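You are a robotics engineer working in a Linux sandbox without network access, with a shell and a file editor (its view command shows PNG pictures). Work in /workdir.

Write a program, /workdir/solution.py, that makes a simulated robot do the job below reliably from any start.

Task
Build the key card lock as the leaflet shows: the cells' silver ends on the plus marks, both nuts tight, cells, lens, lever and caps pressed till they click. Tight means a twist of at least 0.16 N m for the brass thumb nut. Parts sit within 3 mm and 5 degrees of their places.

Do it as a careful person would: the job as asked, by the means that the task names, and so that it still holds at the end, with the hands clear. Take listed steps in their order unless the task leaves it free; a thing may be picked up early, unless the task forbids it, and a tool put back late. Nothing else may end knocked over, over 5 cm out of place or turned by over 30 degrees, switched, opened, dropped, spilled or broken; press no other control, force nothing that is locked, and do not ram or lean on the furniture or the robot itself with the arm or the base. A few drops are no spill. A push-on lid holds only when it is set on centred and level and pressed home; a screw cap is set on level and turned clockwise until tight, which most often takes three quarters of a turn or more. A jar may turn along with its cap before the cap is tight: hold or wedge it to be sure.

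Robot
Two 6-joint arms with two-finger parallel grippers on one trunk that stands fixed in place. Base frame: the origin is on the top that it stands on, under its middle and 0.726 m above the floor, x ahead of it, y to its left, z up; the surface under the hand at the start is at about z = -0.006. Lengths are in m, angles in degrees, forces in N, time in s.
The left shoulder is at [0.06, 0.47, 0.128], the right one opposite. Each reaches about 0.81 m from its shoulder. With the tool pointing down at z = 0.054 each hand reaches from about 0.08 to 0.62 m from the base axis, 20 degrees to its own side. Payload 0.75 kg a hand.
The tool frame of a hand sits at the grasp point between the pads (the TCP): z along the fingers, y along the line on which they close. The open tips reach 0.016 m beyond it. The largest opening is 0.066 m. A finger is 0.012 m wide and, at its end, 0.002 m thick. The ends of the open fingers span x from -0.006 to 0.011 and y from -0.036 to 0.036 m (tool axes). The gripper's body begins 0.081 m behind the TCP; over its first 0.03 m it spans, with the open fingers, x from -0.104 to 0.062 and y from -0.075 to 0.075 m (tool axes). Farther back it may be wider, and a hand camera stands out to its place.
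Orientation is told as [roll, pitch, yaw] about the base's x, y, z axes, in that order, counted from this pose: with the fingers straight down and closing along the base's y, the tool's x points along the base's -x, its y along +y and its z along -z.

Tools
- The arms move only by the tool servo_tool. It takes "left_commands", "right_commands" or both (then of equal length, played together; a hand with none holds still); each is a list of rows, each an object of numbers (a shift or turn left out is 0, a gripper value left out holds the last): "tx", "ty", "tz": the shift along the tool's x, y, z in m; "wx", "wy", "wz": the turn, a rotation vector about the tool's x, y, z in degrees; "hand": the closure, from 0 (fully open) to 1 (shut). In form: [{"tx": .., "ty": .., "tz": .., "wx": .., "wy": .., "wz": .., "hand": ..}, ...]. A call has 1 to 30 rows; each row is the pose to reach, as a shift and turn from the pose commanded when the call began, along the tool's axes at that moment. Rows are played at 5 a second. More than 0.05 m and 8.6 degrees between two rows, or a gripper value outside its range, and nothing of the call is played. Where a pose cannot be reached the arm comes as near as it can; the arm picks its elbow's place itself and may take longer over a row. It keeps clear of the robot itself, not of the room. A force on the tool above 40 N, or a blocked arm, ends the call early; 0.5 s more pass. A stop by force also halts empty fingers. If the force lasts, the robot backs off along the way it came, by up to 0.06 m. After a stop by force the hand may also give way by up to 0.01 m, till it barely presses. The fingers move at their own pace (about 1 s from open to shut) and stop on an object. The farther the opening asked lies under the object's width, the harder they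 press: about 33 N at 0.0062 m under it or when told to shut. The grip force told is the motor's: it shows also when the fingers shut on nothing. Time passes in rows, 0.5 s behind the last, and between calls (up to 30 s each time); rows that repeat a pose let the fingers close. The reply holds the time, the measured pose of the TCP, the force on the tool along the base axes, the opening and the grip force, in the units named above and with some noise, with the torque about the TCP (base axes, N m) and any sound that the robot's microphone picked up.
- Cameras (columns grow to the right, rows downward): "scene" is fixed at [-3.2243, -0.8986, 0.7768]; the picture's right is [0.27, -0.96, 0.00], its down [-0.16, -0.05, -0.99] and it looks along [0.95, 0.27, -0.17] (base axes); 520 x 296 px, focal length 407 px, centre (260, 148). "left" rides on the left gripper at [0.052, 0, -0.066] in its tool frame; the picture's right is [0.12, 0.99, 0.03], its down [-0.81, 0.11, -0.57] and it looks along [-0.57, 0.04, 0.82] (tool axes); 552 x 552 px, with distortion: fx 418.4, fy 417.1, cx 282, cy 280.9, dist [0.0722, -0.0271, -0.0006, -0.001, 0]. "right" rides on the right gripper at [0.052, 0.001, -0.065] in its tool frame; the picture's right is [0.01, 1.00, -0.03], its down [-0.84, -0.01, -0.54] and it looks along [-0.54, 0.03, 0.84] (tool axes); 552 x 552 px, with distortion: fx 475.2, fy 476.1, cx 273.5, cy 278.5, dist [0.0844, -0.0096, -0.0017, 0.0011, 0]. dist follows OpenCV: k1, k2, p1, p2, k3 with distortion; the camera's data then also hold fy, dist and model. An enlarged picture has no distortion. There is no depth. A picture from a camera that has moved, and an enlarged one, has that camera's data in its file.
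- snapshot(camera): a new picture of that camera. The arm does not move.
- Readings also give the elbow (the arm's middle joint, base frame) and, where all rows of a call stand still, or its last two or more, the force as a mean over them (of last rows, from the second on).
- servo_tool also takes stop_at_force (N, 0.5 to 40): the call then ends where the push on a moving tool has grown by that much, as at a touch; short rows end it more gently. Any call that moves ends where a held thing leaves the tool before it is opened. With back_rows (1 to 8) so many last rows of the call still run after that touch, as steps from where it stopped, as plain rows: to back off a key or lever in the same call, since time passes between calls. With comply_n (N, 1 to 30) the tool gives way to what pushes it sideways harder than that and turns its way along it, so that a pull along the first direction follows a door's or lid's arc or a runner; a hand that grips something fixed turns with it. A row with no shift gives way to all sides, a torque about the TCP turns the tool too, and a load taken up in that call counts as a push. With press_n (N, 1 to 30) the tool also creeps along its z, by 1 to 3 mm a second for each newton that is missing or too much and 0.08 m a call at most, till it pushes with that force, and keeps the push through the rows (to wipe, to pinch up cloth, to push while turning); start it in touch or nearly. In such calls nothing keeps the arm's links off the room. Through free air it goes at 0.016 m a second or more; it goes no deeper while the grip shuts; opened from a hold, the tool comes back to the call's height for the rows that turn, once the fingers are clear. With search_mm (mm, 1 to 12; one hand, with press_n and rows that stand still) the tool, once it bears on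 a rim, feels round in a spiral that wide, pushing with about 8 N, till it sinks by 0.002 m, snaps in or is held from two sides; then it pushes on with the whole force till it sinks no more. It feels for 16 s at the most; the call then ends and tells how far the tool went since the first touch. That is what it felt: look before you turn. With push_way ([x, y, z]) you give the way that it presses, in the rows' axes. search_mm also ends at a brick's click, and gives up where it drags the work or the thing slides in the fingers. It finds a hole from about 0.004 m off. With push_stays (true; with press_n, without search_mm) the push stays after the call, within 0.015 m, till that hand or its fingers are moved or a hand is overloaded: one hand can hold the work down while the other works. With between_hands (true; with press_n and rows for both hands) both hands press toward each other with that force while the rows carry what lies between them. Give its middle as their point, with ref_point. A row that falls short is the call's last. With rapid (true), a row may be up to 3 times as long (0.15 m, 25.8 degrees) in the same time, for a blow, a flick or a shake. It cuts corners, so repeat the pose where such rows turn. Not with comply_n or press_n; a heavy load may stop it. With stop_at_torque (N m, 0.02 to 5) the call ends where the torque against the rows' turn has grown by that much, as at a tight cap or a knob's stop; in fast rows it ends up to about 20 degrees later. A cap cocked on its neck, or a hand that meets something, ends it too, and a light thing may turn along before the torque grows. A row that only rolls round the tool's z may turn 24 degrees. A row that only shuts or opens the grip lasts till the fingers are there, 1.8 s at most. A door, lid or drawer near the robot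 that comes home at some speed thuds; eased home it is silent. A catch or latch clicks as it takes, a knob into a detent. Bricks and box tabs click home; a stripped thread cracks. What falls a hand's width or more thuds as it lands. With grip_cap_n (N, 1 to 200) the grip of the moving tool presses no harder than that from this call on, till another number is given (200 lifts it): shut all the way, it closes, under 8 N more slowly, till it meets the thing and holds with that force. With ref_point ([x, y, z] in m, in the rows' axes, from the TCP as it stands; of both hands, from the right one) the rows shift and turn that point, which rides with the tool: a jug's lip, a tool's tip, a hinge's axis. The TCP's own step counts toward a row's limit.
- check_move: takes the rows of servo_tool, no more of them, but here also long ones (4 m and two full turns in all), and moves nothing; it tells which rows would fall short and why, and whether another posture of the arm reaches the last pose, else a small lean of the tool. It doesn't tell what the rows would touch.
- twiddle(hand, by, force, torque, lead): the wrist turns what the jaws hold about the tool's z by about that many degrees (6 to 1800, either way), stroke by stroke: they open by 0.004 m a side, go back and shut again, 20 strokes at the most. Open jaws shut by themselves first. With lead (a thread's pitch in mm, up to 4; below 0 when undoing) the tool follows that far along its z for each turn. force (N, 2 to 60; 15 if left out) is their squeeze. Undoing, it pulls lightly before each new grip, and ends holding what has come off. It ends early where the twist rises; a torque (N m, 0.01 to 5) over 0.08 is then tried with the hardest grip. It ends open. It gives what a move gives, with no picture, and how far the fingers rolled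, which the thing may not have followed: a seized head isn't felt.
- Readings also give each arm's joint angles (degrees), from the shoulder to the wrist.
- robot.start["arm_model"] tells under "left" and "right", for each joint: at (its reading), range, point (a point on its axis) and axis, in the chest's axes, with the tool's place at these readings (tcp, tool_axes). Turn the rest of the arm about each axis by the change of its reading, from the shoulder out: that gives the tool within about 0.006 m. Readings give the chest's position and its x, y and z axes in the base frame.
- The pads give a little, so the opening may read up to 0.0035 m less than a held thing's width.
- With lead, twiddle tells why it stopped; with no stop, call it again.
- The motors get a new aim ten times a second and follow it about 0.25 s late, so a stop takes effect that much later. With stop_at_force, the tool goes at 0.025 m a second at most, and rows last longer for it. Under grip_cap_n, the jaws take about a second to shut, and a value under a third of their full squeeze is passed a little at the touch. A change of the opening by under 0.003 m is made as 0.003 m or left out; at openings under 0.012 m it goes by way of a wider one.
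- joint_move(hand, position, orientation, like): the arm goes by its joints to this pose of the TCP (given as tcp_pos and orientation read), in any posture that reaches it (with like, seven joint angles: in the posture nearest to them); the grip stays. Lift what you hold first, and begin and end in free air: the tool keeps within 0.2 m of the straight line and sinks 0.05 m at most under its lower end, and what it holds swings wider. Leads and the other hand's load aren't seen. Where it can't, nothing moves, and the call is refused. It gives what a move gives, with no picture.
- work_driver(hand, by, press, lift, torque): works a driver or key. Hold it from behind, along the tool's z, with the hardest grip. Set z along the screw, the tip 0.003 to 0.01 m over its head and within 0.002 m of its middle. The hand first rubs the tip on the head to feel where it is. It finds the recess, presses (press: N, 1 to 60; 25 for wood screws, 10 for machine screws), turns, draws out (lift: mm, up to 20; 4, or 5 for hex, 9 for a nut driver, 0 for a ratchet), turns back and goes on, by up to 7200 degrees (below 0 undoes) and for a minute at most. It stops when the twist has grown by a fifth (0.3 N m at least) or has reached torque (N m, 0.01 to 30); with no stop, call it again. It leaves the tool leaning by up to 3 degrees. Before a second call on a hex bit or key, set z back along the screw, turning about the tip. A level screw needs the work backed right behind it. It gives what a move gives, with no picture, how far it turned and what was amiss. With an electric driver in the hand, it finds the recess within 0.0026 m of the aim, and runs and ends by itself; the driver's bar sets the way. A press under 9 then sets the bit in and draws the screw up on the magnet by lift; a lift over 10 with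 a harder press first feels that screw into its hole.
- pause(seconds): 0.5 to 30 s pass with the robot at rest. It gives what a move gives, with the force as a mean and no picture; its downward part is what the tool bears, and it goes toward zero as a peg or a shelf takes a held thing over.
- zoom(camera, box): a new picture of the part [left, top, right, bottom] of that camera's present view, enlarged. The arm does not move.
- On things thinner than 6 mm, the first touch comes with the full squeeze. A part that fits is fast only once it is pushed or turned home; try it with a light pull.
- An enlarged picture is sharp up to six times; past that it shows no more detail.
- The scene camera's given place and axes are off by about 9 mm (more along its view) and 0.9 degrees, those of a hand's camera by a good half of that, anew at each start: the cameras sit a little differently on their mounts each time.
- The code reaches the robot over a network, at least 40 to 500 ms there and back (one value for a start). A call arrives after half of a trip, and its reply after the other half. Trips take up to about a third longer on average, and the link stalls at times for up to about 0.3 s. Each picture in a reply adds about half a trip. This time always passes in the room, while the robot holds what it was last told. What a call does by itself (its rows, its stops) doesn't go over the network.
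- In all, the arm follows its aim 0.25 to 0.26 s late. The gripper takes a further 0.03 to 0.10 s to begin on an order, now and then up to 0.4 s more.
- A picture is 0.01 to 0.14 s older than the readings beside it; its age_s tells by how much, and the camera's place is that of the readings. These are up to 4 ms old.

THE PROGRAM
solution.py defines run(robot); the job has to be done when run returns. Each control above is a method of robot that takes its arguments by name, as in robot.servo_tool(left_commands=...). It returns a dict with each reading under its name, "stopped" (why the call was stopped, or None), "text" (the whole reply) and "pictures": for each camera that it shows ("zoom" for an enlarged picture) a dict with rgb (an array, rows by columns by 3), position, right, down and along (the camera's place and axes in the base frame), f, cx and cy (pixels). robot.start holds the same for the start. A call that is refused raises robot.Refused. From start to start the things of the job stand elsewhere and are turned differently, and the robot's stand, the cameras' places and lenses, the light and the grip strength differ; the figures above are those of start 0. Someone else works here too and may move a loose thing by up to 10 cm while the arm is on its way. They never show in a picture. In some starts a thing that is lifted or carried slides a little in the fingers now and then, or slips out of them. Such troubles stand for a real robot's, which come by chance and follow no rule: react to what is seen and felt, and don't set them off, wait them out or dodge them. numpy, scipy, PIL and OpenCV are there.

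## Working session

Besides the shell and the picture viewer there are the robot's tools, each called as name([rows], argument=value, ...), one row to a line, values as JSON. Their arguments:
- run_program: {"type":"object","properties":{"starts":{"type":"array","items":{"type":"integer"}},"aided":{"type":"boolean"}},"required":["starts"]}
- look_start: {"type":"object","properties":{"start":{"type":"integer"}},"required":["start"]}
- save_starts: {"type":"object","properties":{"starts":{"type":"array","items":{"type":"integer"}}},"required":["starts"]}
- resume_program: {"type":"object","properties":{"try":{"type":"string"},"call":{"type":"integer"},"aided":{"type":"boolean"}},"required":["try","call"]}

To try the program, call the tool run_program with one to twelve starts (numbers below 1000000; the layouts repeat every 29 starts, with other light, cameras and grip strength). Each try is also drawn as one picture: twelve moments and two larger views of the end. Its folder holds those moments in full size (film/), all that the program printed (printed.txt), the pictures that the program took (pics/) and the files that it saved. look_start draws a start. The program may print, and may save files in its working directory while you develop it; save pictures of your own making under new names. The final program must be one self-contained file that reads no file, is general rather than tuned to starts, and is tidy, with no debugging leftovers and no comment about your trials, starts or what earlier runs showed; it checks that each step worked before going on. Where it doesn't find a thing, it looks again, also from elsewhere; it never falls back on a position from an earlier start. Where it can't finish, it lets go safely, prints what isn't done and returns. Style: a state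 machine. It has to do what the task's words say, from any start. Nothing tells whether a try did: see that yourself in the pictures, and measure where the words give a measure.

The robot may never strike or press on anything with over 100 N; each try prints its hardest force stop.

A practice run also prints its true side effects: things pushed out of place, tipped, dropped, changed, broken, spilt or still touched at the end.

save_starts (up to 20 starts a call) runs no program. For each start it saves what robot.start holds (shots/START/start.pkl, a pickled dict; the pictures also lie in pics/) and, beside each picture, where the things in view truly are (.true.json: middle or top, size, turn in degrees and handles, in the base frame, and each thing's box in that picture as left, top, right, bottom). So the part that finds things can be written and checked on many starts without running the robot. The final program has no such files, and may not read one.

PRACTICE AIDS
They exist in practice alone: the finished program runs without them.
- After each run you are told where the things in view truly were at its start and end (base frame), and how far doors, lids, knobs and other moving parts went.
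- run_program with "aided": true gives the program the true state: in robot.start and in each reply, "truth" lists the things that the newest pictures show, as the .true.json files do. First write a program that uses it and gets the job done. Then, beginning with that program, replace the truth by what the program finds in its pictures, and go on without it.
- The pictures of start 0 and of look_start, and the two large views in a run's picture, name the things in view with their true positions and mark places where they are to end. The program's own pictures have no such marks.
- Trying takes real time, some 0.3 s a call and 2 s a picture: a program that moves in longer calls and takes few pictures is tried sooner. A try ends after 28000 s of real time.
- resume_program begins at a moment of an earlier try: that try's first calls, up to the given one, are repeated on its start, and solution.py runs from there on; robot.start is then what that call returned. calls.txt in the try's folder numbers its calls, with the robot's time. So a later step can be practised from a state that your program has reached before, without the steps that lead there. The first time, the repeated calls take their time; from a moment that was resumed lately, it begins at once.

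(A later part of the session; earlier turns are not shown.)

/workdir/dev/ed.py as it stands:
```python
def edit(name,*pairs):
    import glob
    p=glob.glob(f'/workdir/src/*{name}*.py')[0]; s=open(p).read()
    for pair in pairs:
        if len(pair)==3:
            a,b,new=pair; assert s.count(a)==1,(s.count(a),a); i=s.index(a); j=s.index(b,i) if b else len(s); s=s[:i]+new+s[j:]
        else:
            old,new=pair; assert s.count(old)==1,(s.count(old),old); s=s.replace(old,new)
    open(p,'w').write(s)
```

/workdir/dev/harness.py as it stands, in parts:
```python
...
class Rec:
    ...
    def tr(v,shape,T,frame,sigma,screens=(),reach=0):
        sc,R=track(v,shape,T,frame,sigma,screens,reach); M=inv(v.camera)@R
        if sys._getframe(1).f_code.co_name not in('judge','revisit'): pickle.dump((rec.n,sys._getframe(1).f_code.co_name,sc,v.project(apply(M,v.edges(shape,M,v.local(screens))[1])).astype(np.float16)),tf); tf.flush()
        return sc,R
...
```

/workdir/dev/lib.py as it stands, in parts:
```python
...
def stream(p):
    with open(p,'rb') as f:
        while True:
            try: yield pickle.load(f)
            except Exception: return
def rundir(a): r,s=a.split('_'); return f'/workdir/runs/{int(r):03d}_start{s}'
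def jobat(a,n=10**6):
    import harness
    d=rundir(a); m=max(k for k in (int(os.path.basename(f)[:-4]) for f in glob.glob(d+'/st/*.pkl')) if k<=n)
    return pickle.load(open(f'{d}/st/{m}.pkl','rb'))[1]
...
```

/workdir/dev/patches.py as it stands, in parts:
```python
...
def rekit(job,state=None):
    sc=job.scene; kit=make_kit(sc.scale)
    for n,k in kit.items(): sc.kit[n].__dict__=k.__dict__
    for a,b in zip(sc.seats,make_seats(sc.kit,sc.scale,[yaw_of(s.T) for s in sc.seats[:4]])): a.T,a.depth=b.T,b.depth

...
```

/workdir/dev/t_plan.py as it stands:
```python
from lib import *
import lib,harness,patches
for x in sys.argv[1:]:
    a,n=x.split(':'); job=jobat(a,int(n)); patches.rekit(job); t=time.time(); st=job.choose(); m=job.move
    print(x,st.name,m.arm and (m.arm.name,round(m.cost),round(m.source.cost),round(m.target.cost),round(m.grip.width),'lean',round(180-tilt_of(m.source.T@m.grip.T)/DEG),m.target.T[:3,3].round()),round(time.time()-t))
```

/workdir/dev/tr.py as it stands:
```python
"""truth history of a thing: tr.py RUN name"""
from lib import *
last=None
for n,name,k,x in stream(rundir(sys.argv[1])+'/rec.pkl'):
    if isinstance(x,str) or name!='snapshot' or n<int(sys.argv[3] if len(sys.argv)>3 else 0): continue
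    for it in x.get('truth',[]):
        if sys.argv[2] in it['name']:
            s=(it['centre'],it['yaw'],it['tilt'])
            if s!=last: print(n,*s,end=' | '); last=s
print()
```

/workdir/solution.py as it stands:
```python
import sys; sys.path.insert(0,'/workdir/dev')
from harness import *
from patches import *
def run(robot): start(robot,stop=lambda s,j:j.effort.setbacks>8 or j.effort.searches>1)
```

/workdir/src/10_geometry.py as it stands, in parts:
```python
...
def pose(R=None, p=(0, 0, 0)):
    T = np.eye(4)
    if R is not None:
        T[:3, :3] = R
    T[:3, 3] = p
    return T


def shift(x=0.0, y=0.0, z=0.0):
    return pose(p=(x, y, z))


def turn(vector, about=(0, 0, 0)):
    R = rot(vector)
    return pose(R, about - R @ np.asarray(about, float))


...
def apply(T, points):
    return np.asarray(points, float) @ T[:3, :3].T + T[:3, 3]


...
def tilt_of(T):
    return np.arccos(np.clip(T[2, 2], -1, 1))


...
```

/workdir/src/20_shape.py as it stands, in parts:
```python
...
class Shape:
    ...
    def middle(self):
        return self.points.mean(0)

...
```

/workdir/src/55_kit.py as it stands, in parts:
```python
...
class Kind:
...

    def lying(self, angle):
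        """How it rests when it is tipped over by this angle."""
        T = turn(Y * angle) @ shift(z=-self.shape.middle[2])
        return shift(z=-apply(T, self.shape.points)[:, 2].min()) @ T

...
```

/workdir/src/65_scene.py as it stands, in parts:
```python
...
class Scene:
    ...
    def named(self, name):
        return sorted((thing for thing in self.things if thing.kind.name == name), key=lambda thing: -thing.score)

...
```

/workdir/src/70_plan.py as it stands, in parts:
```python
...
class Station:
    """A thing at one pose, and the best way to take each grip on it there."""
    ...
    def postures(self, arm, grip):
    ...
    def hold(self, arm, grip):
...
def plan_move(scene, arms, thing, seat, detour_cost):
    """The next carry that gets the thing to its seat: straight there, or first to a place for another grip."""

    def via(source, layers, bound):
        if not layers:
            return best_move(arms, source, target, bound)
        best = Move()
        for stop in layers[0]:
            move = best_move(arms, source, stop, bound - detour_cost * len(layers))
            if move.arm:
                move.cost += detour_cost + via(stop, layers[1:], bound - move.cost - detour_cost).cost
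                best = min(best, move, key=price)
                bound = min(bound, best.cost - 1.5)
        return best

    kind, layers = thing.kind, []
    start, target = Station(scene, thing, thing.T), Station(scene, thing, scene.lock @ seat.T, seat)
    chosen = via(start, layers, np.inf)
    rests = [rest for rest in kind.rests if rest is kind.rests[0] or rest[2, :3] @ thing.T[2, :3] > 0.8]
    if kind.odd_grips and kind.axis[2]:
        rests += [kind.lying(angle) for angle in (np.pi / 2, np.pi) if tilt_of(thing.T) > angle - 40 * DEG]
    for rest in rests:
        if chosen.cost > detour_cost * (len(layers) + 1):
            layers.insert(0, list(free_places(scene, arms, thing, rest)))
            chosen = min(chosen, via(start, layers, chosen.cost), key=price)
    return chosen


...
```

```bash
cd /workdir/dev; cat patches.py harness.py stub.sh; cat > t_tmp.py <<'EOF'
from lib import *
import lib,harness,patches
job=jobat('39_135',450); patches.rekit(job); sc=job.scene
for th in sc.named('key cylinder'):
    print(th.perched,th.place,tilt_of(th.T)/DEG,th.T[:3,2], 'lock-local',apply(inv(sc.lock),th.place))
    st=Station(sc,th,th.T); res=[]
    for g in th.grips:
        for arm in job.arms:
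            p=st.postures(arm,g)[0][0]
            if p<1e3:
                h=st.hold(arm,g); res.append((h.cost+g.cost,p,arm.name,g.width,round(180-tilt_of(h.T@g.T)/DEG) if h.T is not None else None,h.gap))
    res.sort(key=first)
    for r in res[:8]: print(r)
    print([r for r in res if r[3]>20][:5])
for th in sc.things: print(th.kind.name,th.place)
print(sc.fixtures[-1][1][:3,3],sc.lock[:3,3])
EOF
python t_tmp.py; python tr.py 39_135 "key" | tail -5; python show.py 39_135 440 450
```

```text
from lib import *
def rekit(job,state=None):
    sc=job.scene; kit=make_kit(sc.scale)
    for n,k in kit.items(): sc.kit[n].__dict__=k.__dict__
    for a,b in zip(sc.seats,make_seats(sc.kit,sc.scale,[yaw_of(s.T) for s in sc.seats[:4]])): a.T,a.depth=b.T,b.depth

def goto(name):
    def f(job,state): rekit(job); return State[name]
    return f
import sys,os,time,pickle,re,traceback
import lib
from lib import *
class Rec:
    def __init__(s,robot): s.r=robot; s.start=robot.start; s.Refused=robot.Refused; s.n=0; s.clock=0; s.f=open('rec.pkl','wb'); s.truth=None
    def __getstate__(s): return {}
    def __setstate__(s,d): pass
    def __getattr__(s,name):
        if name.startswith('_'): raise AttributeError(name)
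        def call(**k):
            s.n+=1
            try: r=getattr(s.r,name)(**k)
            except s.Refused as e: pickle.dump((s.n,name,k,str(e)),s.f); raise
            s.clock=r.get('clock',s.clock); d={a:b for a,b in r.items() if a!='pictures'}
            if name=='snapshot':
                d['pictures']={c:{**p,'rgb':cv2.imencode('.png',np.asarray(p['rgb'],np.uint8),[cv2.IMWRITE_PNG_COMPRESSION,1])[1]} for c,p in r['pictures'].items()}; s.truth=r.get('truth')
                lib.note('  #',s.n)
            for m in re.findall(r'[^.\n]*(?:[Ss]ound|hear|click|thud|crack)[^\n]*',r.get('text','')): lib.note('  SOUND',m[:200])
            pickle.dump((s.n,name,k,d),s.f); s.f.flush(); return r
        return call
def start(robot,stop=None,resume=None,patch=None):
    cv2.setNumThreads(1); rec=Rec(robot); out=open('log.txt','w'); os.makedirs('st',exist_ok=True); t0=time.time(); tf=open('tracks.pkl','wb')
    def fmt(a):
        if isinstance(a,Move): return f'{a.arm.name} cost {a.cost:.0f} ({a.source.cost:.0f},{a.target.cost:.0f}) gaps {a.source.gap:.0f},{a.target.gap:.0f} from {a.source.T[:2,3].round()} to {"seat" if a.seat else a.target.T[:2,3].round()} lean {180-tilt_of(a.source.T@a.grip.T)/DEG:.0f}' if a.arm else 'none'
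        return f'{a:.2f}' if isinstance(a,(float,np.floating)) else re.sub(r'\s+',' ',str(a)).replace('[ ','[') if isinstance(a,np.ndarray) else str(a)
    def note(*a):
        if isinstance(a[0],State):
            pickle.dump((a[0],a[1]),open(f'st/{rec.n}.pkl','wb')) if not a[1].views else None
            print(a[0].name,a[1].seat.kind.name if a[1].seat else '',f'@{rec.n} t={rec.clock:.0f}',file=out,flush=True)
            if stop and stop(a[0],a[1]): raise StopIteration
        else: print(*map(fmt,a),file=out,flush=True)
    lib.note=note; track=View.track
    def tr(v,shape,T,frame,sigma,screens=(),reach=0):
        sc,R=track(v,shape,T,frame,sigma,screens,reach); M=inv(v.camera)@R
        if sys._getframe(1).f_code.co_name not in('judge','revisit'): pickle.dump((rec.n,sys._getframe(1).f_code.co_name,sc,v.project(apply(M,v.edges(shape,M,v.local(screens))[1])).astype(np.float16)),tf); tf.flush()
        return sc,R
    View.track=tr
    if resume:
        state,job=pickle.load(open(resume,'rb')); job.robot=rec
        for a in job.arms: a.robot=rec
    else: state,job=State.FIND_LOCK,Job(rec)
    if patch: state=patch(job,state) or state
    try: job.run(state)
    except StopIteration: pass
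    except Exception: traceback.print_exc(file=out); print(traceback.format_exc()[-300:])
    print(f'sim {rec.clock:.0f} real {time.time()-t0:.0f} cpu {time.process_time():.0f}'); out.flush()
#!/bin/bash
# stub.sh [args to start()]
cat > /workdir/solution.py <<F
import sys; sys.path.insert(0,'/workdir/dev')
from harness import *
from patches import *
def run(robot): start(robot,$1)
F
True [ 476.05 -187.26    5.84] 89.43923873389666 [ 0.16 -0.99  0.01] lock-local [104.49 155.37 -26.3 ]
(np.float64(22.172629572017286), np.float64(7.12196679206735), 'right', np.float64(22.98747121278695), 20, np.float64(36.98747121278695))
(np.float64(49.43185108574758), np.float64(3.473034114437705), 'right', np.float64(22.98747121278695), 5, np.float64(36.98747121278695))
(np.float64(104.78907328053769), np.float64(3.3961170702953245), 'right', np.float64(22.98747121278695), 5, np.float64(31.98747121278695))
(np.float64(129.51946562596643), np.float64(7.151966991505126), 'right', np.float64(22.98747121278695), 20, np.float64(36.98747121278695))
(np.float64(221.84917133563928), np.float64(1.0452252154325241), 'right', np.float64(22.98747121278695), 10, np.float64(31.98747121278695))
(np.float64(254.85081796427755), np.float64(1.4018823519525112), 'right', np.float64(22.98747121278695), 10, np.float64(31.98747121278695))
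(np.float64(352.90506576693735), np.float64(3.3192645023696654), 'right', np.float64(22.98747121278695), 5, np.float64(31.98747121278695))
(np.float64(392.80159759796214), np.float64(7.188415827759548), 'right', np.float64(22.98747121278695), 20, np.float64(36.98747121278695))
[(np.float64(22.172629572017286), np.float64(7.12196679206735), 'right', np.float64(22.98747121278695), 20, np.float64(36.98747121278695)), (np.float64(49.43185108574758), np.float64(3.473034114437705), 'right', np.float64(22.98747121278695), 5, np.float64(36.98747121278695)), (np.float64(104.78907328053769), np.float64(3.3961170702953245), 'right', np.float64(22.98747121278695), 5, np.float64(31.98747121278695)), (np.float64(129.51946562596643), np.float64(7.151966991505126), 'right', np.float64(22.98747121278695), 20, np.float64(36.98747121278695)), (np.float64(221.84917133563928), np.float64(1.0452252154325241), 'right', np.float64(22.98747121278695), 10, np.float64(31.98747121278695))]
cover [419.36 -75.74  -0.81]
nut [229.03 149.72  -1.22]
lens [ 353.45 -458.9    -3.22]
keyhole cap [ 230.63 -595.49   -0.85]
lever [ 304.22 -415.93    9.77]
holder [ 416.55 -348.65   -2.87]
spindle [ 416.71 -347.87    1.2 ]
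nut [249.31 -39.58  -0.41]
lever cap [579.17 218.06  -1.95]
key cylinder [ 476.05 -187.26    5.84]
[523.48 -46.06   0.94] [316.58 -89.13  32.15]
5 [0.602, -0.323, 0.01] 137.0 0 | 5 [0.234, -0.598, 0.004] -163.0 0 | 8 [0.602, -0.323, 0.01] 137.0 0 | 8 [0.234, -0.598, 0.004] -163.0 0 | 10 [0.602, -0.323, 0.01] 137.0 0 | 10 [0.234, -0.598, 0.004] -163.0 0 | 12 [0.602, -0.323, 0.01] 137.0 0 | 12 [0.234, -0.598, 0.004] -163.0 0 | 14 [0.602, -0.323, 0.01] 137.0 0 | 14 [0.234, -0.598, 0.004] -163.0 0 | 16 [0.602, -0.323, 0.01] 137.0 0 | 16 [0.234, -0.598, 0.004] -163.0 0 | 18 [0.602, -0.323, 0.01] 137.0 0 | 18 [0.234, -0.598, 0.004] -163.0 0 | 20 [0.602, -0.323, 0.01] 137.0 0 | 20 [0.234, -0.598, 0.004] -163.0 0 | 22 [0.602, -0.323, 0.01] 137.0 0 | 22 [0.234, -0.598, 0.004] -163.0 0 | 25 [0.602, -0.323, 0.01] 137.0 0 | 25 [0.234, -0.598, 0.004] -163.0 0 | 27 [0.602, -0.323, 0.01] 137.0 0 | 27 [0.234, -0.598, 0.004] -163.0 0 | 30 [0.602, -0.323, 0.01] 137.0 0 | 30 [0.234, -0.598, 0.004] -163.0 0 | 32 [0.602, -0.323, 0.01] 137.0 0 | 32 [0.234, -0.598, 0.004] -163.0 0 | 34 [0.602, -0.323, 0.01] 137.0 0 | 34 [0.234, -0.598, 0.004] -163.0 0 | 36 [0.602, -0.323, 0.01] 137.0 0 | 36 [0.234, -0.598, 0.004] -163.0 0 | 38 [0.602, -0.323, 0.01] 137.0 0 | 38 [0.234, -0.598, 0.004] -163.0 0 | 40 [0.602, -0.323, 0.01] 137.0 0 | 40 [0.234, -0.598, 0.004] -163.0 0 | 42 [0.602, -0.323, 0.01] 137.0 0 | 42 [0.234, -0.598, 0.004] -163.0 0 | 45 [0.602, -0.323, 0.01] 137.0 0 | 45 [0.234, -0.598, 0.004] -163.0 0 | 47 [0.602, -0.323, 0.01] 137.0 0 | 47 [0.234, -0.598, 0.004] -163.0 0 | 50 [0.602, -0.323, 0.01] 137.0 0 | 50 [0.234, -0.598, 0.004] -163.0 0 | 52 [0.602, -0.323, 0.01] 137.0 0 | 52 [0.234, -0.598, 0.004] -163.0 0 | 54 [0.602, -0.323, 0.01] 137.0 0 | 54 [0.234, -0.598, 0.004] -163.0 0 | 56 [0.602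, -0.323, 0.01] 137.0 0 | 56 [0.234, -0.598, 0.004] -163.0 0 | 58 [0.602, -0.323, 0.01] 137.0 0 | 58 [0.234, -0.598, 0.004] -163.0 0 | 60 [0.602, -0.323, 0.01] 137.0 0 | 60 [0.234, -0.598, 0.004] -163.0 0 | 62 [0.602, -0.323, 0.01] 137.0 0 | 62 [0.234, -0.598, 0.004] -163.0 0 | 64 [0.602, -0.323, 0.01] 137.0 0 | 64 [0.234, -0.598, 0.004] -163.0 0 | 66 [0.602, -0.323, 0.01] 137.0 0 | 66 [0.234, -0.598, 0.004] -163.0 0 | 68 [0.602, -0.323, 0.01] 137.0 0 | 68 [0.234, -0.598, 0.004] -163.0 0 | 70 [0.602, -0.323, 0.01] 137.0 0 | 70 [0.234, -0.598, 0.004] -163.0 0 | 74 [0.602, -0.323, 0.01] 137.0 0 | 74 [0.234, -0.598, 0.004] -163.0 0 | 76 [0.602, -0.323, 0.01] 137.0 0 | 76 [0.234, -0.598, 0.004] -163.0 0 | 78 [0.602, -0.323, 0.01] 137.0 0 | 78 [0.234, -0.598, 0.004] -163.0 0 | 80 [0.602, -0.323, 0.01] 137.0 0 | 80 [0.234, -0.598, 0.004] -163.0 0 | 82 [0.602, -0.323, 0.01] 137.0 0 | 82 [0.234, -0.598, 0.004] -163.0 0 | 84 [0.602, -0.323, 0.01] 137.0 0 | 84 [0.234, -0.598, 0.004] -163.0 0 | 86 [0.602, -0.323, 0.01] 137.0 0 | 86 [0.234, -0.598, 0.004] -163.0 0 | 88 [0.602, -0.323, 0.01] 137.0 0 | 88 [0.234, -0.598, 0.004] -163.0 0 | 90 [0.602, -0.323, 0.01] 137.0 0 | 90 [0.234, -0.598, 0.004] -163.0 0 | 92 [0.602, -0.323, 0.01] 137.0 0 | 92 [0.234, -0.598, 0.004] -163.0 0 | 95 [0.602, -0.323, 0.01] 137.0 0 | 95 [0.234, -0.598, 0.004] -163.0 0 | 98 [0.602, -0.323, 0.01] 137.0 0 | 98 [0.234, -0.598, 0.004] -163.0 0 | 101 [0.602, -0.323, 0.01] 137.0 0 | 101 [0.234, -0.598, 0.004] -163.0 0 | 105 [0.602, -0.323, 0.01] 137.0 0 | 105 [0.234, -0.598, 0.004] -163.0 0 | 107 [0.602, -0.323, 0.01] 137.0 0 | 107 [0.234, -0.598, 0.004] -163.0 0 | 109 [0.602, -0.323, 0.01] 137.0 0 | 109 [0.234, -0.598, 0.004] -163.0 0 | 123 [0.602, -0.323, 0.01] 137.0 0 | 123 [0.234, -0.598, 0.004] -163.0 0 |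 125 [0.602, -0.323, 0.01] 137.0 0 | 125 [0.234, -0.598, 0.004] -163.0 0 | 128 [0.602, -0.323, 0.01] 137.0 0 | 128 [0.234, -0.598, 0.004] -163.0 0 | 131 [0.602, -0.323, 0.01] 137.0 0 | 131 [0.234, -0.598, 0.004] -163.0 0 | 135 [0.602, -0.323, 0.01] 137.0 0 | 135 [0.234, -0.598, 0.004] -163.0 0 | 139 [0.602, -0.323, 0.01] 137.0 0 | 139 [0.234, -0.598, 0.004] -163.0 0 | 141 [0.602, -0.323, 0.01] 137.0 0 | 141 [0.234, -0.598, 0.004] -163.0 0 | 163 [0.602, -0.323, 0.01] 137.0 0 | 163 [0.234, -0.598, 0.004] -163.0 0 | 175 [0.602, -0.323, 0.01] 137.0 0 | 175 [0.234, -0.598, 0.004] -163.0 0 | 177 [0.602, -0.323, 0.01] 137.0 0 | 177 [0.234, -0.598, 0.004] -163.0 0 | 182 [0.602, -0.323, 0.01] 137.0 0 | 182 [0.234, -0.598, 0.004] -163.0 0 | 185 [0.602, -0.323, 0.01] 137.0 0 | 185 [0.234, -0.598, 0.004] -163.0 0 | 189 [0.602, -0.323, 0.01] 137.0 0 | 189 [0.234, -0.598, 0.004] -163.0 0 | 191 [0.602, -0.323, 0.01] 137.0 0 | 191 [0.234, -0.598, 0.004] -163.0 0 | 193 [0.602, -0.323, 0.01] 137.0 0 | 193 [0.234, -0.598, 0.004] -163.0 0 | 207 [0.602, -0.323, 0.01] 137.0 0 | 207 [0.234, -0.598, 0.004] -163.0 0 | 209 [0.602, -0.323, 0.01] 137.0 0 | 209 [0.234, -0.598, 0.004] -163.0 0 | 212 [0.602, -0.323, 0.01] 137.0 0 | 212 [0.234, -0.598, 0.004] -163.0 0 | 215 [0.602, -0.323, 0.01] 137.0 0 | 215 [0.234, -0.598, 0.004] -163.0 0 | 219 [0.602, -0.323, 0.01] 137.0 0 | 219 [0.234, -0.598, 0.004] -163.0 0 | 222 [0.602, -0.323, 0.01] 137.0 0 | 222 [0.234, -0.598, 0.004] -163.0 0 | 224 [0.602, -0.323, 0.01] 137.0 0 | 224 [0.234, -0.598, 0.004] -163.0 0 | 236 [0.602, -0.323, 0.01] 137.0 0 | 236 [0.234, -0.598, 0.004] -163.0 0 | 238 [0.602, -0.323, 0.01] 137.0 0 | 238 [0.234, -0.598, 0.004] -163.0 0 | 242 [0.602, -0.323, 0.01] 137.0 0 | 242 [0.234, -0.598, 0.004] -163.0 0 | 245 [0.602, -0.323, 0.01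] 137.0 0 | 245 [0.234, -0.598, 0.004] -163.0 0 | 249 [0.602, -0.323, 0.01] 137.0 0 | 249 [0.234, -0.598, 0.004] -163.0 0 | 251 [0.602, -0.323, 0.01] 137.0 0 | 251 [0.234, -0.598, 0.004] -163.0 0 | 253 [0.602, -0.323, 0.01] 137.0 0 | 253 [0.234, -0.598, 0.004] -163.0 0 | 264 [0.602, -0.323, 0.01] 137.0 0 | 264 [0.234, -0.598, 0.004] -163.0 0 | 266 [0.602, -0.323, 0.01] 137.0 0 | 266 [0.234, -0.598, 0.004] -163.0 0 | 269 [0.602, -0.323, 0.01] 137.0 0 | 269 [0.234, -0.598, 0.004] -163.0 0 | 272 [0.602, -0.323, 0.01] 137.0 0 | 272 [0.234, -0.598, 0.004] -163.0 0 | 276 [0.602, -0.323, 0.01] 137.0 0 | 276 [0.234, -0.598, 0.004] -163.0 0 | 278 [0.602, -0.323, 0.01] 137.0 0 | 278 [0.234, -0.598, 0.004] -163.0 0 | 286 [0.602, -0.323, 0.01] 137.0 0 | 286 [0.234, -0.598, 0.004] -163.0 0 | 289 [0.602, -0.323, 0.01] 137.0 0 | 289 [0.234, -0.598, 0.004] -163.0 0 | 293 [0.602, -0.323, 0.01] 137.0 0 | 293 [0.234, -0.598, 0.004] -163.0 0 | 296 [0.602, -0.323, 0.01] 137.0 0 | 296 [0.234, -0.598, 0.004] -163.0 0 | 299 [0.602, -0.323, 0.01] 137.0 0 | 299 [0.234, -0.598, 0.004] -163.0 0 | 303 [0.602, -0.323, 0.01] 137.0 0 | 303 [0.234, -0.598, 0.004] -163.0 0 | 305 [0.602, -0.323, 0.01] 137.0 0 | 305 [0.234, -0.598, 0.004] -163.0 0 | 307 [0.602, -0.323, 0.01] 137.0 0 | 307 [0.234, -0.598, 0.004] -163.0 0 | 315 [0.602, -0.323, 0.01] 137.0 0 | 315 [0.234, -0.598, 0.004] -163.0 0 | 317 [0.602, -0.323, 0.01] 137.0 0 | 317 [0.234, -0.598, 0.004] -163.0 0 | 319 [0.602, -0.323, 0.01] 137.0 0 | 319 [0.234, -0.598, 0.004] -163.0 0 | 322 [0.602, -0.323, 0.01] 137.0 0 | 322 [0.234, -0.598, 0.004] -163.0 0 | 326 [0.602, -0.323, 0.01] 137.0 0 | 326 [0.234, -0.598, 0.004] -163.0 0 | 328 [0.602, -0.323, 0.01] 137.0 0 | 328 [0.234, -0.598, 0.004] -163.0 0 | 330 [0.602, -0.323, 0.01] 137.0 0 | 330 [0.234, -0.598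, 0.004] -163.0 0 | 343 [0.602, -0.323, 0.01] 137.0 0 | 343 [0.234, -0.598, 0.004] -163.0 0 | 345 [0.602, -0.323, 0.01] 137.0 0 | 345 [0.234, -0.598, 0.004] -163.0 0 | 349 [0.602, -0.323, 0.01] 137.0 0 | 349 [0.234, -0.598, 0.004] -163.0 0 | 352 [0.602, -0.323, 0.01] 137.0 0 | 352 [0.234, -0.598, 0.004] -163.0 0 | 356 [0.602, -0.323, 0.01] 137.0 0 | 356 [0.234, -0.598, 0.004] -163.0 0 | 358 [0.602, -0.323, 0.01] 137.0 0 | 358 [0.234, -0.598, 0.004] -163.0 0 | 366 [0.602, -0.323, 0.01] 137.0 0 | 366 [0.234, -0.598, 0.004] -163.0 0 | 369 [0.602, -0.323, 0.01] 137.0 0 | 369 [0.234, -0.598, 0.004] -163.0 0 | 373 [0.602, -0.323, 0.01] 137.0 0 | 373 [0.234, -0.598, 0.004] -163.0 0 | 375 [0.602, -0.323, 0.01] 137.0 0 | 375 [0.234, -0.598, 0.004] -163.0 0 | 377 [0.602, -0.323, 0.01] 137.0 0 | 377 [0.234, -0.598, 0.004] -163.0 0 | 391 [0.602, -0.323, 0.01] 137.0 0 | 391 [0.234, -0.598, 0.004] -163.0 0 | 393 [0.602, -0.323, 0.01] 137.0 0 | 393 [0.234, -0.598, 0.004] -163.0 0 | 395 [0.602, -0.323, 0.01] 137.0 0 | 395 [0.234, -0.598, 0.004] -163.0 0 | 398 [0.602, -0.323, 0.01] 137.0 0 | 398 [0.234, -0.598, 0.004] -163.0 0 | 402 [0.602, -0.323, 0.01] 137.0 0 | 402 [0.234, -0.598, 0.004] -163.0 0 | 404 [0.602, -0.323, 0.01] 137.0 0 | 404 [0.234, -0.598, 0.004] -163.0 0 | 406 [0.602, -0.323, 0.01] 137.0 0 | 406 [0.234, -0.598, 0.004] -163.0 0 | 417 [0.602, -0.323, 0.01] 137.0 0 | 417 [0.234, -0.598, 0.004] -163.0 0 | 419 [0.602, -0.323, 0.01] 137.0 0 | 419 [0.234, -0.598, 0.004] -163.0 0 | 425 [0.602, -0.323, 0.01] 137.0 0 | 425 [0.234, -0.598, 0.004] -163.0 0 | 428 [0.602, -0.323, 0.01] 137.0 0 | 428 [0.234, -0.598, 0.004] -163.0 0 | 432 [0.601, -0.323, 0.056] 137.0 0 | 432 [0.234, -0.598, 0.004] -163.0 0 | 439 [0.48, -0.199, 0.007] 9.0 90 | 439 [0.234, -0.598, 0.004] -163.0 0 | 441 [0.48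, -0.199, 0.007] 9.0 90 | 441 [0.234, -0.598, 0.004] -163.0 0 | 443 [0.48, -0.199, 0.007] 9.0 90 | 443 [0.234, -0.598, 0.004] -163.0 0 | 445 [0.48, -0.199, 0.007] 9.0 90 | 445 [0.234, -0.598, 0.004] -163.0 0 | 447 [0.48, -0.199, 0.007] 9.0 90 | 447 [0.234, -0.598, 0.004] -163.0 0 | 450 [0.48, -0.199, 0.007] 9.0 90 | 450 [0.234, -0.598, 0.004] -163.0 0 | 452 [0.48, -0.199, 0.007] 9.0 90 | 452 [0.234, -0.598, 0.004] -163.0 0 | 454 [0.48, -0.199, 0.007] 9.0 90 | 454 [0.234, -0.598, 0.004] -163.0 0 | 456 [0.48, -0.199, 0.007] 9.0 90 | 456 [0.234, -0.598, 0.004] -163.0 0 | 459 [0.48, -0.199, 0.007] 9.0 90 | 459 [0.234, -0.598, 0.004] -163.0 0 | 462 [0.48, -0.199, 0.007] 9.0 90 | 462 [0.234, -0.598, 0.004] -163.0 0 | 464 [0.48, -0.199, 0.007] 9.0 90 | 464 [0.234, -0.598, 0.004] -163.0 0 | 466 [0.48, -0.199, 0.007] 9.0 90 | 466 [0.234, -0.598, 0.004] -163.0 0 | 468 [0.48, -0.199, 0.007] 9.0 90 | 468 [0.234, -0.598, 0.004] -163.0 0 | 470 [0.48, -0.199, 0.007] 9.0 90 | 470 [0.234, -0.598, 0.004] -163.0 0 | 474 [0.48, -0.199, 0.007] 9.0 90 | 474 [0.234, -0.598, 0.004] -163.0 0 | 476 [0.48, -0.199, 0.007] 9.0 90 | 476 [0.234, -0.598, 0.004] -163.0 0 | 478 [0.48, -0.199, 0.007] 9.0 90 | 478 [0.234, -0.598, 0.004] -163.0 0 | 480 [0.48, -0.199, 0.007] 9.0 90 | 480 [0.234, -0.598, 0.004] -163.0 0 | 482 [0.48, -0.199, 0.007] 9.0 90 | 482 [0.234, -0.598, 0.004] -163.0 0 | 484 [0.48, -0.199, 0.007] 9.0 90 | 484 [0.234, -0.598, 0.004] -163.0 0 | 486 [0.48, -0.199, 0.007] 9.0 90 | 486 [0.234, -0.598, 0.004] -163.0 0 | 488 [0.48, -0.199, 0.007] 9.0 90 | 488 [0.234, -0.598, 0.004] -163.0 0 | 490 [0.48, -0.199, 0.007] 9.0 90 | 490 [0.234, -0.598, 0.004] -163.0 0 | 492 [0.48, -0.199, 0.007] 9.0 90 | 492 [0.234, -0.598, 0.004] -163.0 0 | 495 [0.48, -0.199, 0.007] 9.0 90 | 495 [0.234, -0.598, 0.004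] -163.0 0 | 497 [0.48, -0.199, 0.007] 9.0 90 | 497 [0.234, -0.598, 0.004] -163.0 0 | 499 [0.48, -0.199, 0.007] 9.0 90 | 499 [0.234, -0.598, 0.004] -163.0 0 | 501 [0.48, -0.199, 0.007] 9.0 90 | 501 [0.234, -0.598, 0.004] -163.0 0 | 503 [0.48, -0.199, 0.007] 9.0 90 | 503 [0.234, -0.598, 0.004] -163.0 0 | 505 [0.48, -0.199, 0.007] 9.0 90 | 505 [0.234, -0.598, 0.004] -163.0 0 | 507 [0.48, -0.199, 0.007] 9.0 90 | 507 [0.234, -0.598, 0.004] -163.0 0 | 509 [0.48, -0.199, 0.007] 9.0 90 | 509 [0.234, -0.598, 0.004] -163.0 0 | 513 [0.48, -0.199, 0.007] 9.0 90 | 513 [0.234, -0.598, 0.004] -163.0 0 | 515 [0.48, -0.199, 0.007] 9.0 90 | 515 [0.234, -0.598, 0.004] -163.0 0 | 518 [0.48, -0.199, 0.007] 9.0 90 | 518 [0.234, -0.598, 0.004] -163.0 0 | 520 [0.48, -0.199, 0.007] 9.0 90 | 520 [0.234, -0.598, 0.004] -163.0 0 | 522 [0.48, -0.199, 0.007] 9.0 90 | 522 [0.234, -0.598, 0.004] -163.0 0 | 525 [0.48, -0.199, 0.007] 9.0 90 | 525 [0.234, -0.598, 0.004] -163.0 0 | 527 [0.48, -0.199, 0.007] 9.0 90 | 527 [0.234, -0.598, 0.004] -163.0 0 | 529 [0.48, -0.199, 0.007] 9.0 90 | 529 [0.234, -0.598, 0.004] -163.0 0 | 532 [0.48, -0.199, 0.007] 9.0 90 | 532 [0.234, -0.598, 0.004] -163.0 0 | 534 [0.48, -0.199, 0.007] 9.0 90 | 534 [0.234, -0.598, 0.004] -163.0 0 | 536 [0.48, -0.199, 0.007] 9.0 90 | 536 [0.234, -0.598, 0.004] -163.0 0 | 538 [0.48, -0.199, 0.007] 9.0 90 | 538 [0.234, -0.598, 0.004] -163.0 0 | 540 [0.48, -0.199, 0.007] 9.0 90 | 540 [0.234, -0.598, 0.004] -163.0 0 | 543 [0.48, -0.199, 0.007] 9.0 90 | 543 [0.234, -0.598, 0.004] -163.0 0 | 545 [0.48, -0.199, 0.007] 9.0 90 | 545 [0.234, -0.598, 0.004] -163.0 0 | 548 [0.48, -0.199, 0.007] 9.0 90 | 548 [0.234, -0.598, 0.004] -163.0 0 | 551 [0.48, -0.199, 0.007] 9.0 90 | 551 [0.234, -0.598, 0.004] -163.0 0 | 553 [0.48, -0.199, 0.007] 9.0 90 | 553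 [0.234, -0.598, 0.004] -163.0 0 | 555 [0.48, -0.199, 0.007] 9.0 90 | 555 [0.234, -0.598, 0.004] -163.0 0 | 557 [0.48, -0.199, 0.007] 9.0 90 | 557 [0.234, -0.598, 0.004] -163.0 0 | 559 [0.48, -0.199, 0.007] 9.0 90 | 559 [0.234, -0.598, 0.004] -163.0 0 | 561 [0.48, -0.199, 0.007] 9.0 90 | 561 [0.234, -0.598, 0.004] -163.0 0 | 563 [0.48, -0.199, 0.007] 9.0 90 | 563 [0.234, -0.598, 0.004] -163.0 0 | 565 [0.48, -0.199, 0.007] 9.0 90 | 565 [0.234, -0.598, 0.004] -163.0 0 | 567 [0.48, -0.199, 0.007] 9.0 90 | 567 [0.234, -0.598, 0.004] -163.0 0 | 569 [0.48, -0.199, 0.007] 9.0 90 | 569 [0.234, -0.598, 0.004] -163.0 0 | 571 [0.48, -0.199, 0.007] 9.0 90 | 571 [0.234, -0.598, 0.004] -163.0 0 | 574 [0.48, -0.199, 0.007] 9.0 90 | 574 [0.234, -0.598, 0.004] -163.0 0 | 576 [0.48, -0.199, 0.007] 9.0 90 | 576 [0.234, -0.598, 0.004] -163.0 0 | 578 [0.48, -0.199, 0.007] 9.0 90 | 578 [0.234, -0.598, 0.004] -163.0 0 | 580 [0.48, -0.199, 0.007] 9.0 90 | 580 [0.234, -0.598, 0.004] -163.0 0 | 586 [0.48, -0.199, 0.007] 9.0 90 | 586 [0.234, -0.598, 0.004] -163.0 0 | 588 [0.48, -0.199, 0.007] 9.0 90 | 588 [0.234, -0.598, 0.004] -163.0 0 | 590 [0.48, -0.199, 0.007] 9.0 90 | 590 [0.234, -0.598, 0.004] -163.0 0 | 592 [0.48, -0.199, 0.007] 9.0 90 | 592 [0.234, -0.598, 0.004] -163.0 0 | 594 [0.48, -0.199, 0.007] 9.0 90 | 594 [0.234, -0.598, 0.004] -163.0 0 | 596 [0.48, -0.199, 0.007] 9.0 90 | 596 [0.234, -0.598, 0.004] -163.0 0 | 598 [0.48, -0.199, 0.007] 9.0 90 | 598 [0.234, -0.598, 0.004] -163.0 0 | 600 [0.48, -0.199, 0.007] 9.0 90 | 600 [0.234, -0.598, 0.004] -163.0 0 | 602 [0.48, -0.199, 0.007] 9.0 90 | 602 [0.234, -0.598, 0.004] -163.0 0 | 604 [0.48, -0.199, 0.007] 9.0 90 | 604 [0.234, -0.598, 0.004] -163.0 0 | 606 [0.48, -0.199, 0.007] 9.0 90 | 606 [0.234, -0.598, 0.004] -163.0 0 | 608 [0.48, -0.199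, 0.007] 9.0 90 | 608 [0.234, -0.598, 0.004] -163.0 0 | 610 [0.48, -0.199, 0.007] 9.0 90 | 610 [0.234, -0.598, 0.004] -163.0 0 | 612 [0.48, -0.199, 0.007] 9.0 90 | 612 [0.234, -0.598, 0.004] -163.0 0 | 614 [0.48, -0.199, 0.007] 9.0 90 | 614 [0.234, -0.598, 0.004] -163.0 0 | 616 [0.48, -0.199, 0.007] 9.0 90 | 616 [0.234, -0.598, 0.004] -163.0 0 | 619 [0.48, -0.199, 0.007] 9.0 90 | 619 [0.234, -0.598, 0.004] -163.0 0 | 623 [0.48, -0.199, 0.007] 9.0 90 | 623 [0.234, -0.598, 0.004] -163.0 0 | 626 [0.48, -0.199, 0.007] 9.0 90 | 626 [0.234, -0.598, 0.004] -163.0 0 | 628 [0.48, -0.199, 0.007] 9.0 90 | 628 [0.234, -0.598, 0.004] -163.0 0 | 631 [0.48, -0.199, 0.007] 9.0 90 | 631 [0.234, -0.598, 0.004] -163.0 0 | 634 [0.48, -0.199, 0.007] 9.0 90 | 634 [0.234, -0.598, 0.004] -163.0 0 | 637 [0.48, -0.199, 0.007] 9.0 90 | 637 [0.234, -0.598, 0.004] -163.0 0 | 640 [0.48, -0.199, 0.007] 9.0 90 | 640 [0.234, -0.598, 0.004] -163.0 0 | 642 [0.48, -0.199, 0.007] 9.0 90 | 642 [0.234, -0.598, 0.004] -163.0 0 | 644 [0.48, -0.199, 0.007] 9.0 90 | 644 [0.234, -0.598, 0.004] -163.0 0 | 646 [0.48, -0.199, 0.007] 9.0 90 | 646 [0.234, -0.598, 0.004] -163.0 0 | 650 [0.48, -0.199, 0.007] 9.0 90 | 650 [0.234, -0.598, 0.004] -163.0 0 | 652 [0.48, -0.199, 0.007] 9.0 90 | 652 [0.234, -0.598, 0.004] -163.0 0 | 655 [0.48, -0.199, 0.007] 9.0 90 | 655 [0.234, -0.598, 0.004] -163.0 0 | 657 [0.48, -0.199, 0.007] 9.0 90 | 657 [0.234, -0.598, 0.004] -163.0 0 | 659 [0.48, -0.199, 0.007] 9.0 90 | 659 [0.234, -0.598, 0.004] -163.0 0 | 661 [0.48, -0.199, 0.007] 9.0 90 | 661 [0.234, -0.598, 0.004] -163.0 0 | 663 [0.48, -0.199, 0.007] 9.0 90 | 663 [0.234, -0.598, 0.004] -163.0 0 | 665 [0.48, -0.199, 0.007] 9.0 90 | 665 [0.234, -0.598, 0.004] -163.0 0 | 667 [0.48, -0.199, 0.007] 9.0 90 | 667 [0.234, -0.598, 0.004] -163.0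 0 | 669 [0.48, -0.199, 0.007] 9.0 90 | 669 [0.234, -0.598, 0.004] -163.0 0 | 671 [0.48, -0.199, 0.007] 9.0 90 | 671 [0.234, -0.598, 0.004] -163.0 0 | 674 [0.48, -0.199, 0.007] 9.0 90 | 674 [0.234, -0.598, 0.004] -163.0 0 | 676 [0.48, -0.199, 0.007] 9.0 90 | 676 [0.234, -0.598, 0.004] -163.0 0 | 678 [0.48, -0.199, 0.007] 9.0 90 | 678 [0.234, -0.598, 0.004] -163.0 0 | 680 [0.48, -0.199, 0.007] 9.0 90 | 680 [0.234, -0.598, 0.004] -163.0 0 | 682 [0.48, -0.199, 0.007] 9.0 90 | 682 [0.234, -0.598, 0.004] -163.0 0 | 685 [0.48, -0.199, 0.007] 9.0 90 | 685 [0.234, -0.598, 0.004] -163.0 0 | 687 [0.48, -0.199, 0.007] 9.0 90 | 687 [0.234, -0.598, 0.004] -163.0 0 | 690 [0.48, -0.199, 0.007] 9.0 90 | 690 [0.234, -0.598, 0.004] -163.0 0 | 692 [0.48, -0.199, 0.007] 9.0 90 | 692 [0.234, -0.598, 0.004] -163.0 0 | 694 [0.48, -0.199, 0.007] 9.0 90 | 694 [0.234, -0.598, 0.004] -163.0 0 | 697 [0.48, -0.199, 0.007] 9.0 90 | 697 [0.234, -0.598, 0.004] -163.0 0 | 699 [0.48, -0.199, 0.007] 9.0 90 | 699 [0.234, -0.598, 0.004] -163.0 0 | 701 [0.48, -0.199, 0.007] 9.0 90 | 701 [0.234, -0.598, 0.004] -163.0 0 | 703 [0.48, -0.199, 0.007] 9.0 90 | 703 [0.234, -0.598, 0.004] -163.0 0 | 705 [0.48, -0.199, 0.007] 9.0 90 | 705 [0.234, -0.598, 0.004] -163.0 0 | 711 [0.48, -0.199, 0.007] 9.0 90 | 711 [0.234, -0.598, 0.004] -163.0 0 | 713 [0.48, -0.199, 0.007] 9.0 90 | 713 [0.234, -0.598, 0.004] -163.0 0 | 716 [0.48, -0.199, 0.007] 9.0 90 | 716 [0.234, -0.598, 0.004] -163.0 0 | 719 [0.48, -0.199, 0.007] 9.0 90 | 719 [0.234, -0.598, 0.004] -163.0 0 | 721 [0.48, -0.199, 0.007] 9.0 90 | 721 [0.234, -0.598, 0.004] -163.0 0 | 724 [0.48, -0.199, 0.007] 9.0 90 | 724 [0.234, -0.598, 0.004] -163.0 0 | 727 [0.48, -0.199, 0.007] 9.0 90 | 727 [0.234, -0.598, 0.004] -163.0 0 | 729 [0.48, -0.199, 0.007] 9.0 90 | 729 [0.234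, -0.598, 0.004] -163.0 0 | 732 [0.48, -0.199, 0.007] 9.0 90 | 732 [0.234, -0.598, 0.004] -163.0 0 | 
```

View /workdir/view/a.png

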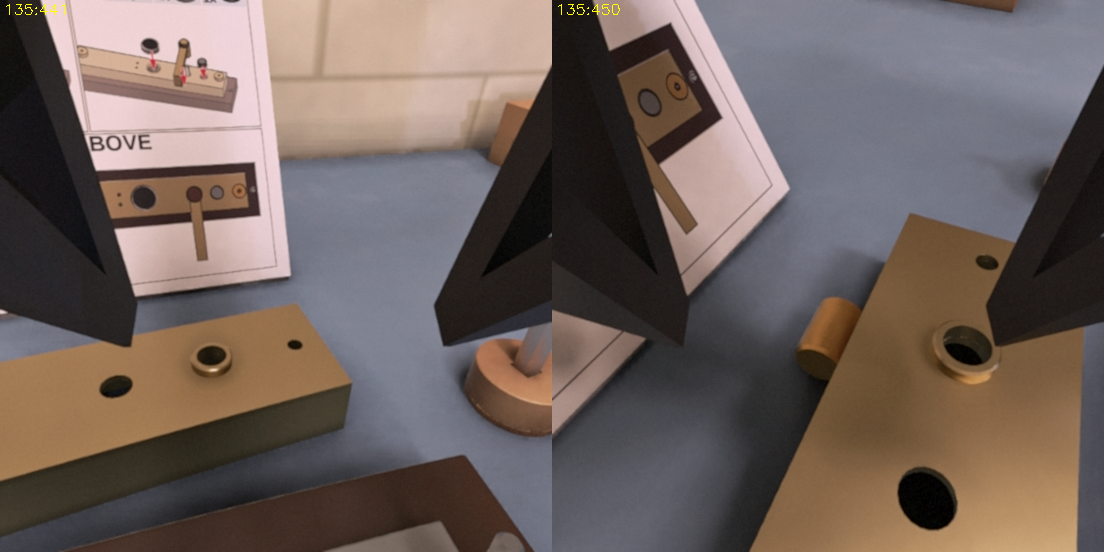

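```bash
cd /workdir/dev; cat tr.py; cat > t_tmp2.py <<'EOF'
from ed import edit
edit('55_kit',('''    def lying(self, angle):
        """How it rests when it is tipped over by this angle."""
        T = turn(Y * angle) @ shift(z=-self.shape.middle[2])
''','''    def lying(self, angle, like):
        """How it rests when it is tipped over by this angle, to the same side as at a given pose."""
        T = turn(Y * angle) @ turn(Z * np.arctan2(like[2, 1], -like[2, 0])) @ shift(z=-self.shape.middle[2])
'''))
edit('70_plan',('kind.lying(angle)','kind.lying(angle, thing.T)'))
EOF
python t_tmp2.py; grep -n "lying(" ../src/* *.py | grep -v t_tmp; python t_plan.py 39_135:450
```

```text
"""truth history of a thing: tr.py RUN name"""
from lib import *
last=None
for n,name,k,x in stream(rundir(sys.argv[1])+'/rec.pkl'):
    if isinstance(x,str) or name!='snapshot' or n<int(sys.argv[3] if len(sys.argv)>3 else 0): continue
    for it in x.get('truth',[]):
        if sys.argv[2] in it['name']:
            s=(it['centre'],it['yaw'],it['tilt'])
            if s!=last: print(n,*s,end=' | '); last=s
print()
../src/55_kit.py:44:    def lying(self, angle, like):
../src/70_plan.py:155:        rests += [kind.lying(angle, thing.T) for angle in (np.pi / 2, np.pi) if tilt_of(thing.T) > angle - 40 * DEG]
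e3.py:2:edit('kit',('    @property\n    def on_side','    def nearest','''    def lying(self, angle):
e3.py:11:        rests += [kind.lying(angle) for angle in (np.pi / 2, np.pi) if tilt_of(thing.T) > angle - 40 * DEG]
39_135:450 INSPECT ('right', 75, 15, 3, 23, 'lean', 20, array([141.,  -9.,   8.])) 31
```

```bash
cd /workdir/dev; cat > tr.py <<'EOF'
"""truth history of a thing: tr.py RUN name"""
from lib import *
last={}
for n,name,k,x in stream(rundir(sys.argv[1])+'/rec.pkl'):
    if isinstance(x,str) or name!='snapshot' or n<int(sys.argv[3] if len(sys.argv)>3 else 0): continue
    for it in x.get('truth',[]):
        if sys.argv[2] in it['name']:
            s=(tuple(it['centre']),it['yaw'],it['tilt'])
            if s not in last: print(n,it['name'][-12:],*s,end=' | '); last[s]=1
print()
EOF
ls ../runs/039_start135/st | sort -n | awk -F. '$1>=440 && $1<=456' | xargs; ls ../runs/039_start131/st | sort -n | awk -F. '$1>=390 && $1<=420' | xargs
./stub.sh "stop=lambda s,j:j.effort.setbacks>8 or j.effort.searches>1 or j.seat.kind.name=='spindle',resume='/workdir/runs/039_start135/st/450.pkl',patch=rekit"
```

```text
450.pkl
391.pkl 397.pkl 400.pkl 407.pkl
```

resume_program(try="039_start135", call=450, aided=true)

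```text
start 135: the program ran to its end; ended at 1221 s after 118 calls; force stops 0; side effects: none; picture: runs/040_start135/film.png
truly, at the start (base frame, m): circuit board middle [0.521, -0.321, 0.006], turned -24.0 degrees; reader coil middle [0.191, -0.191, 0.004], turned 0.0 degrees; lock motor middle [0.397, 0.16, 0.008], turned -74.0 degrees; lever hub middle [0.212, -0.263, 0.007], turned 157.0 degrees; spring ring middle [0.117, 0.225, 0.004], turned -30.0 degrees; square spindle middle [0.418, -0.349, 0.029], turned 86.0 degrees; key cylinder middle [0.602, -0.323, 0.01], turned 137.0 degrees; lock cover middle [0.421, -0.077, 0.016], turned -81.0 degrees; orange lock cell middle [0.244, -0.555, 0.005], turned -1.0 degrees; orange lock cell middle [0.473, 0.314, 0.005], turned 118.0 degrees; orange lock cell middle [0.116, 0.044, 0.005], turned -139.0 degrees; orange lock cell middle [0.299, 0.329, 0.005], turned 0.0 degrees; brass thumb nut middle [0.249, -0.041, 0.005], turned 176.0 degrees; brass thumb nut middle [0.229, 0.148, 0.005], turned 149.0 degrees; reader lens middle [0.353, -0.46, 0.005], turned -33.0 degrees; keyhole cap middle [0.234, -0.598, 0.004], turned -163.0 degrees
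truly, at the end (base frame, m): circuit board middle [0.318, -0.089, 0.043], turned -87.0 degrees; reader coil middle [0.319, -0.089, 0.043], turned -9.0 degrees; lock motor middle [0.319, -0.131, 0.041], turned -87.0 degrees; lever hub middle [0.321, -0.168, 0.041], turned -86.0 degrees; spring ring middle [0.321, -0.175, 0.043], turned -27.0 degrees; square spindle middle [0.418, -0.349, 0.029], turned 86.0 degrees; key cylinder middle [0.323, -0.215, 0.043], turned 88.0 degrees; lock cover middle [0.42, -0.077, 0.016], turned -82.0 degrees; orange lock cell middle [0.295, 0.031, 0.041], turned -87.0 degrees; orange lock cell middle [0.298, -0.028, 0.041], turned -87.0 degrees; orange lock cell middle [0.331, -0.027, 0.041], turned -87.0 degrees; orange lock cell middle [0.328, 0.032, 0.041], turned -87.0 degrees; brass thumb nut middle [0.249, -0.041, 0.005], turned 176.0 degrees; brass thumb nut middle [0.229, 0.148, 0.005], turned 149.0 degrees; keyhole cap middle [0.234, -0.598, 0.004], turned -163.0 degrees; door lever middle [0.254, -0.396, 0.01], turned 178.0 degrees
sim 1220 real 310 cpu 96
```

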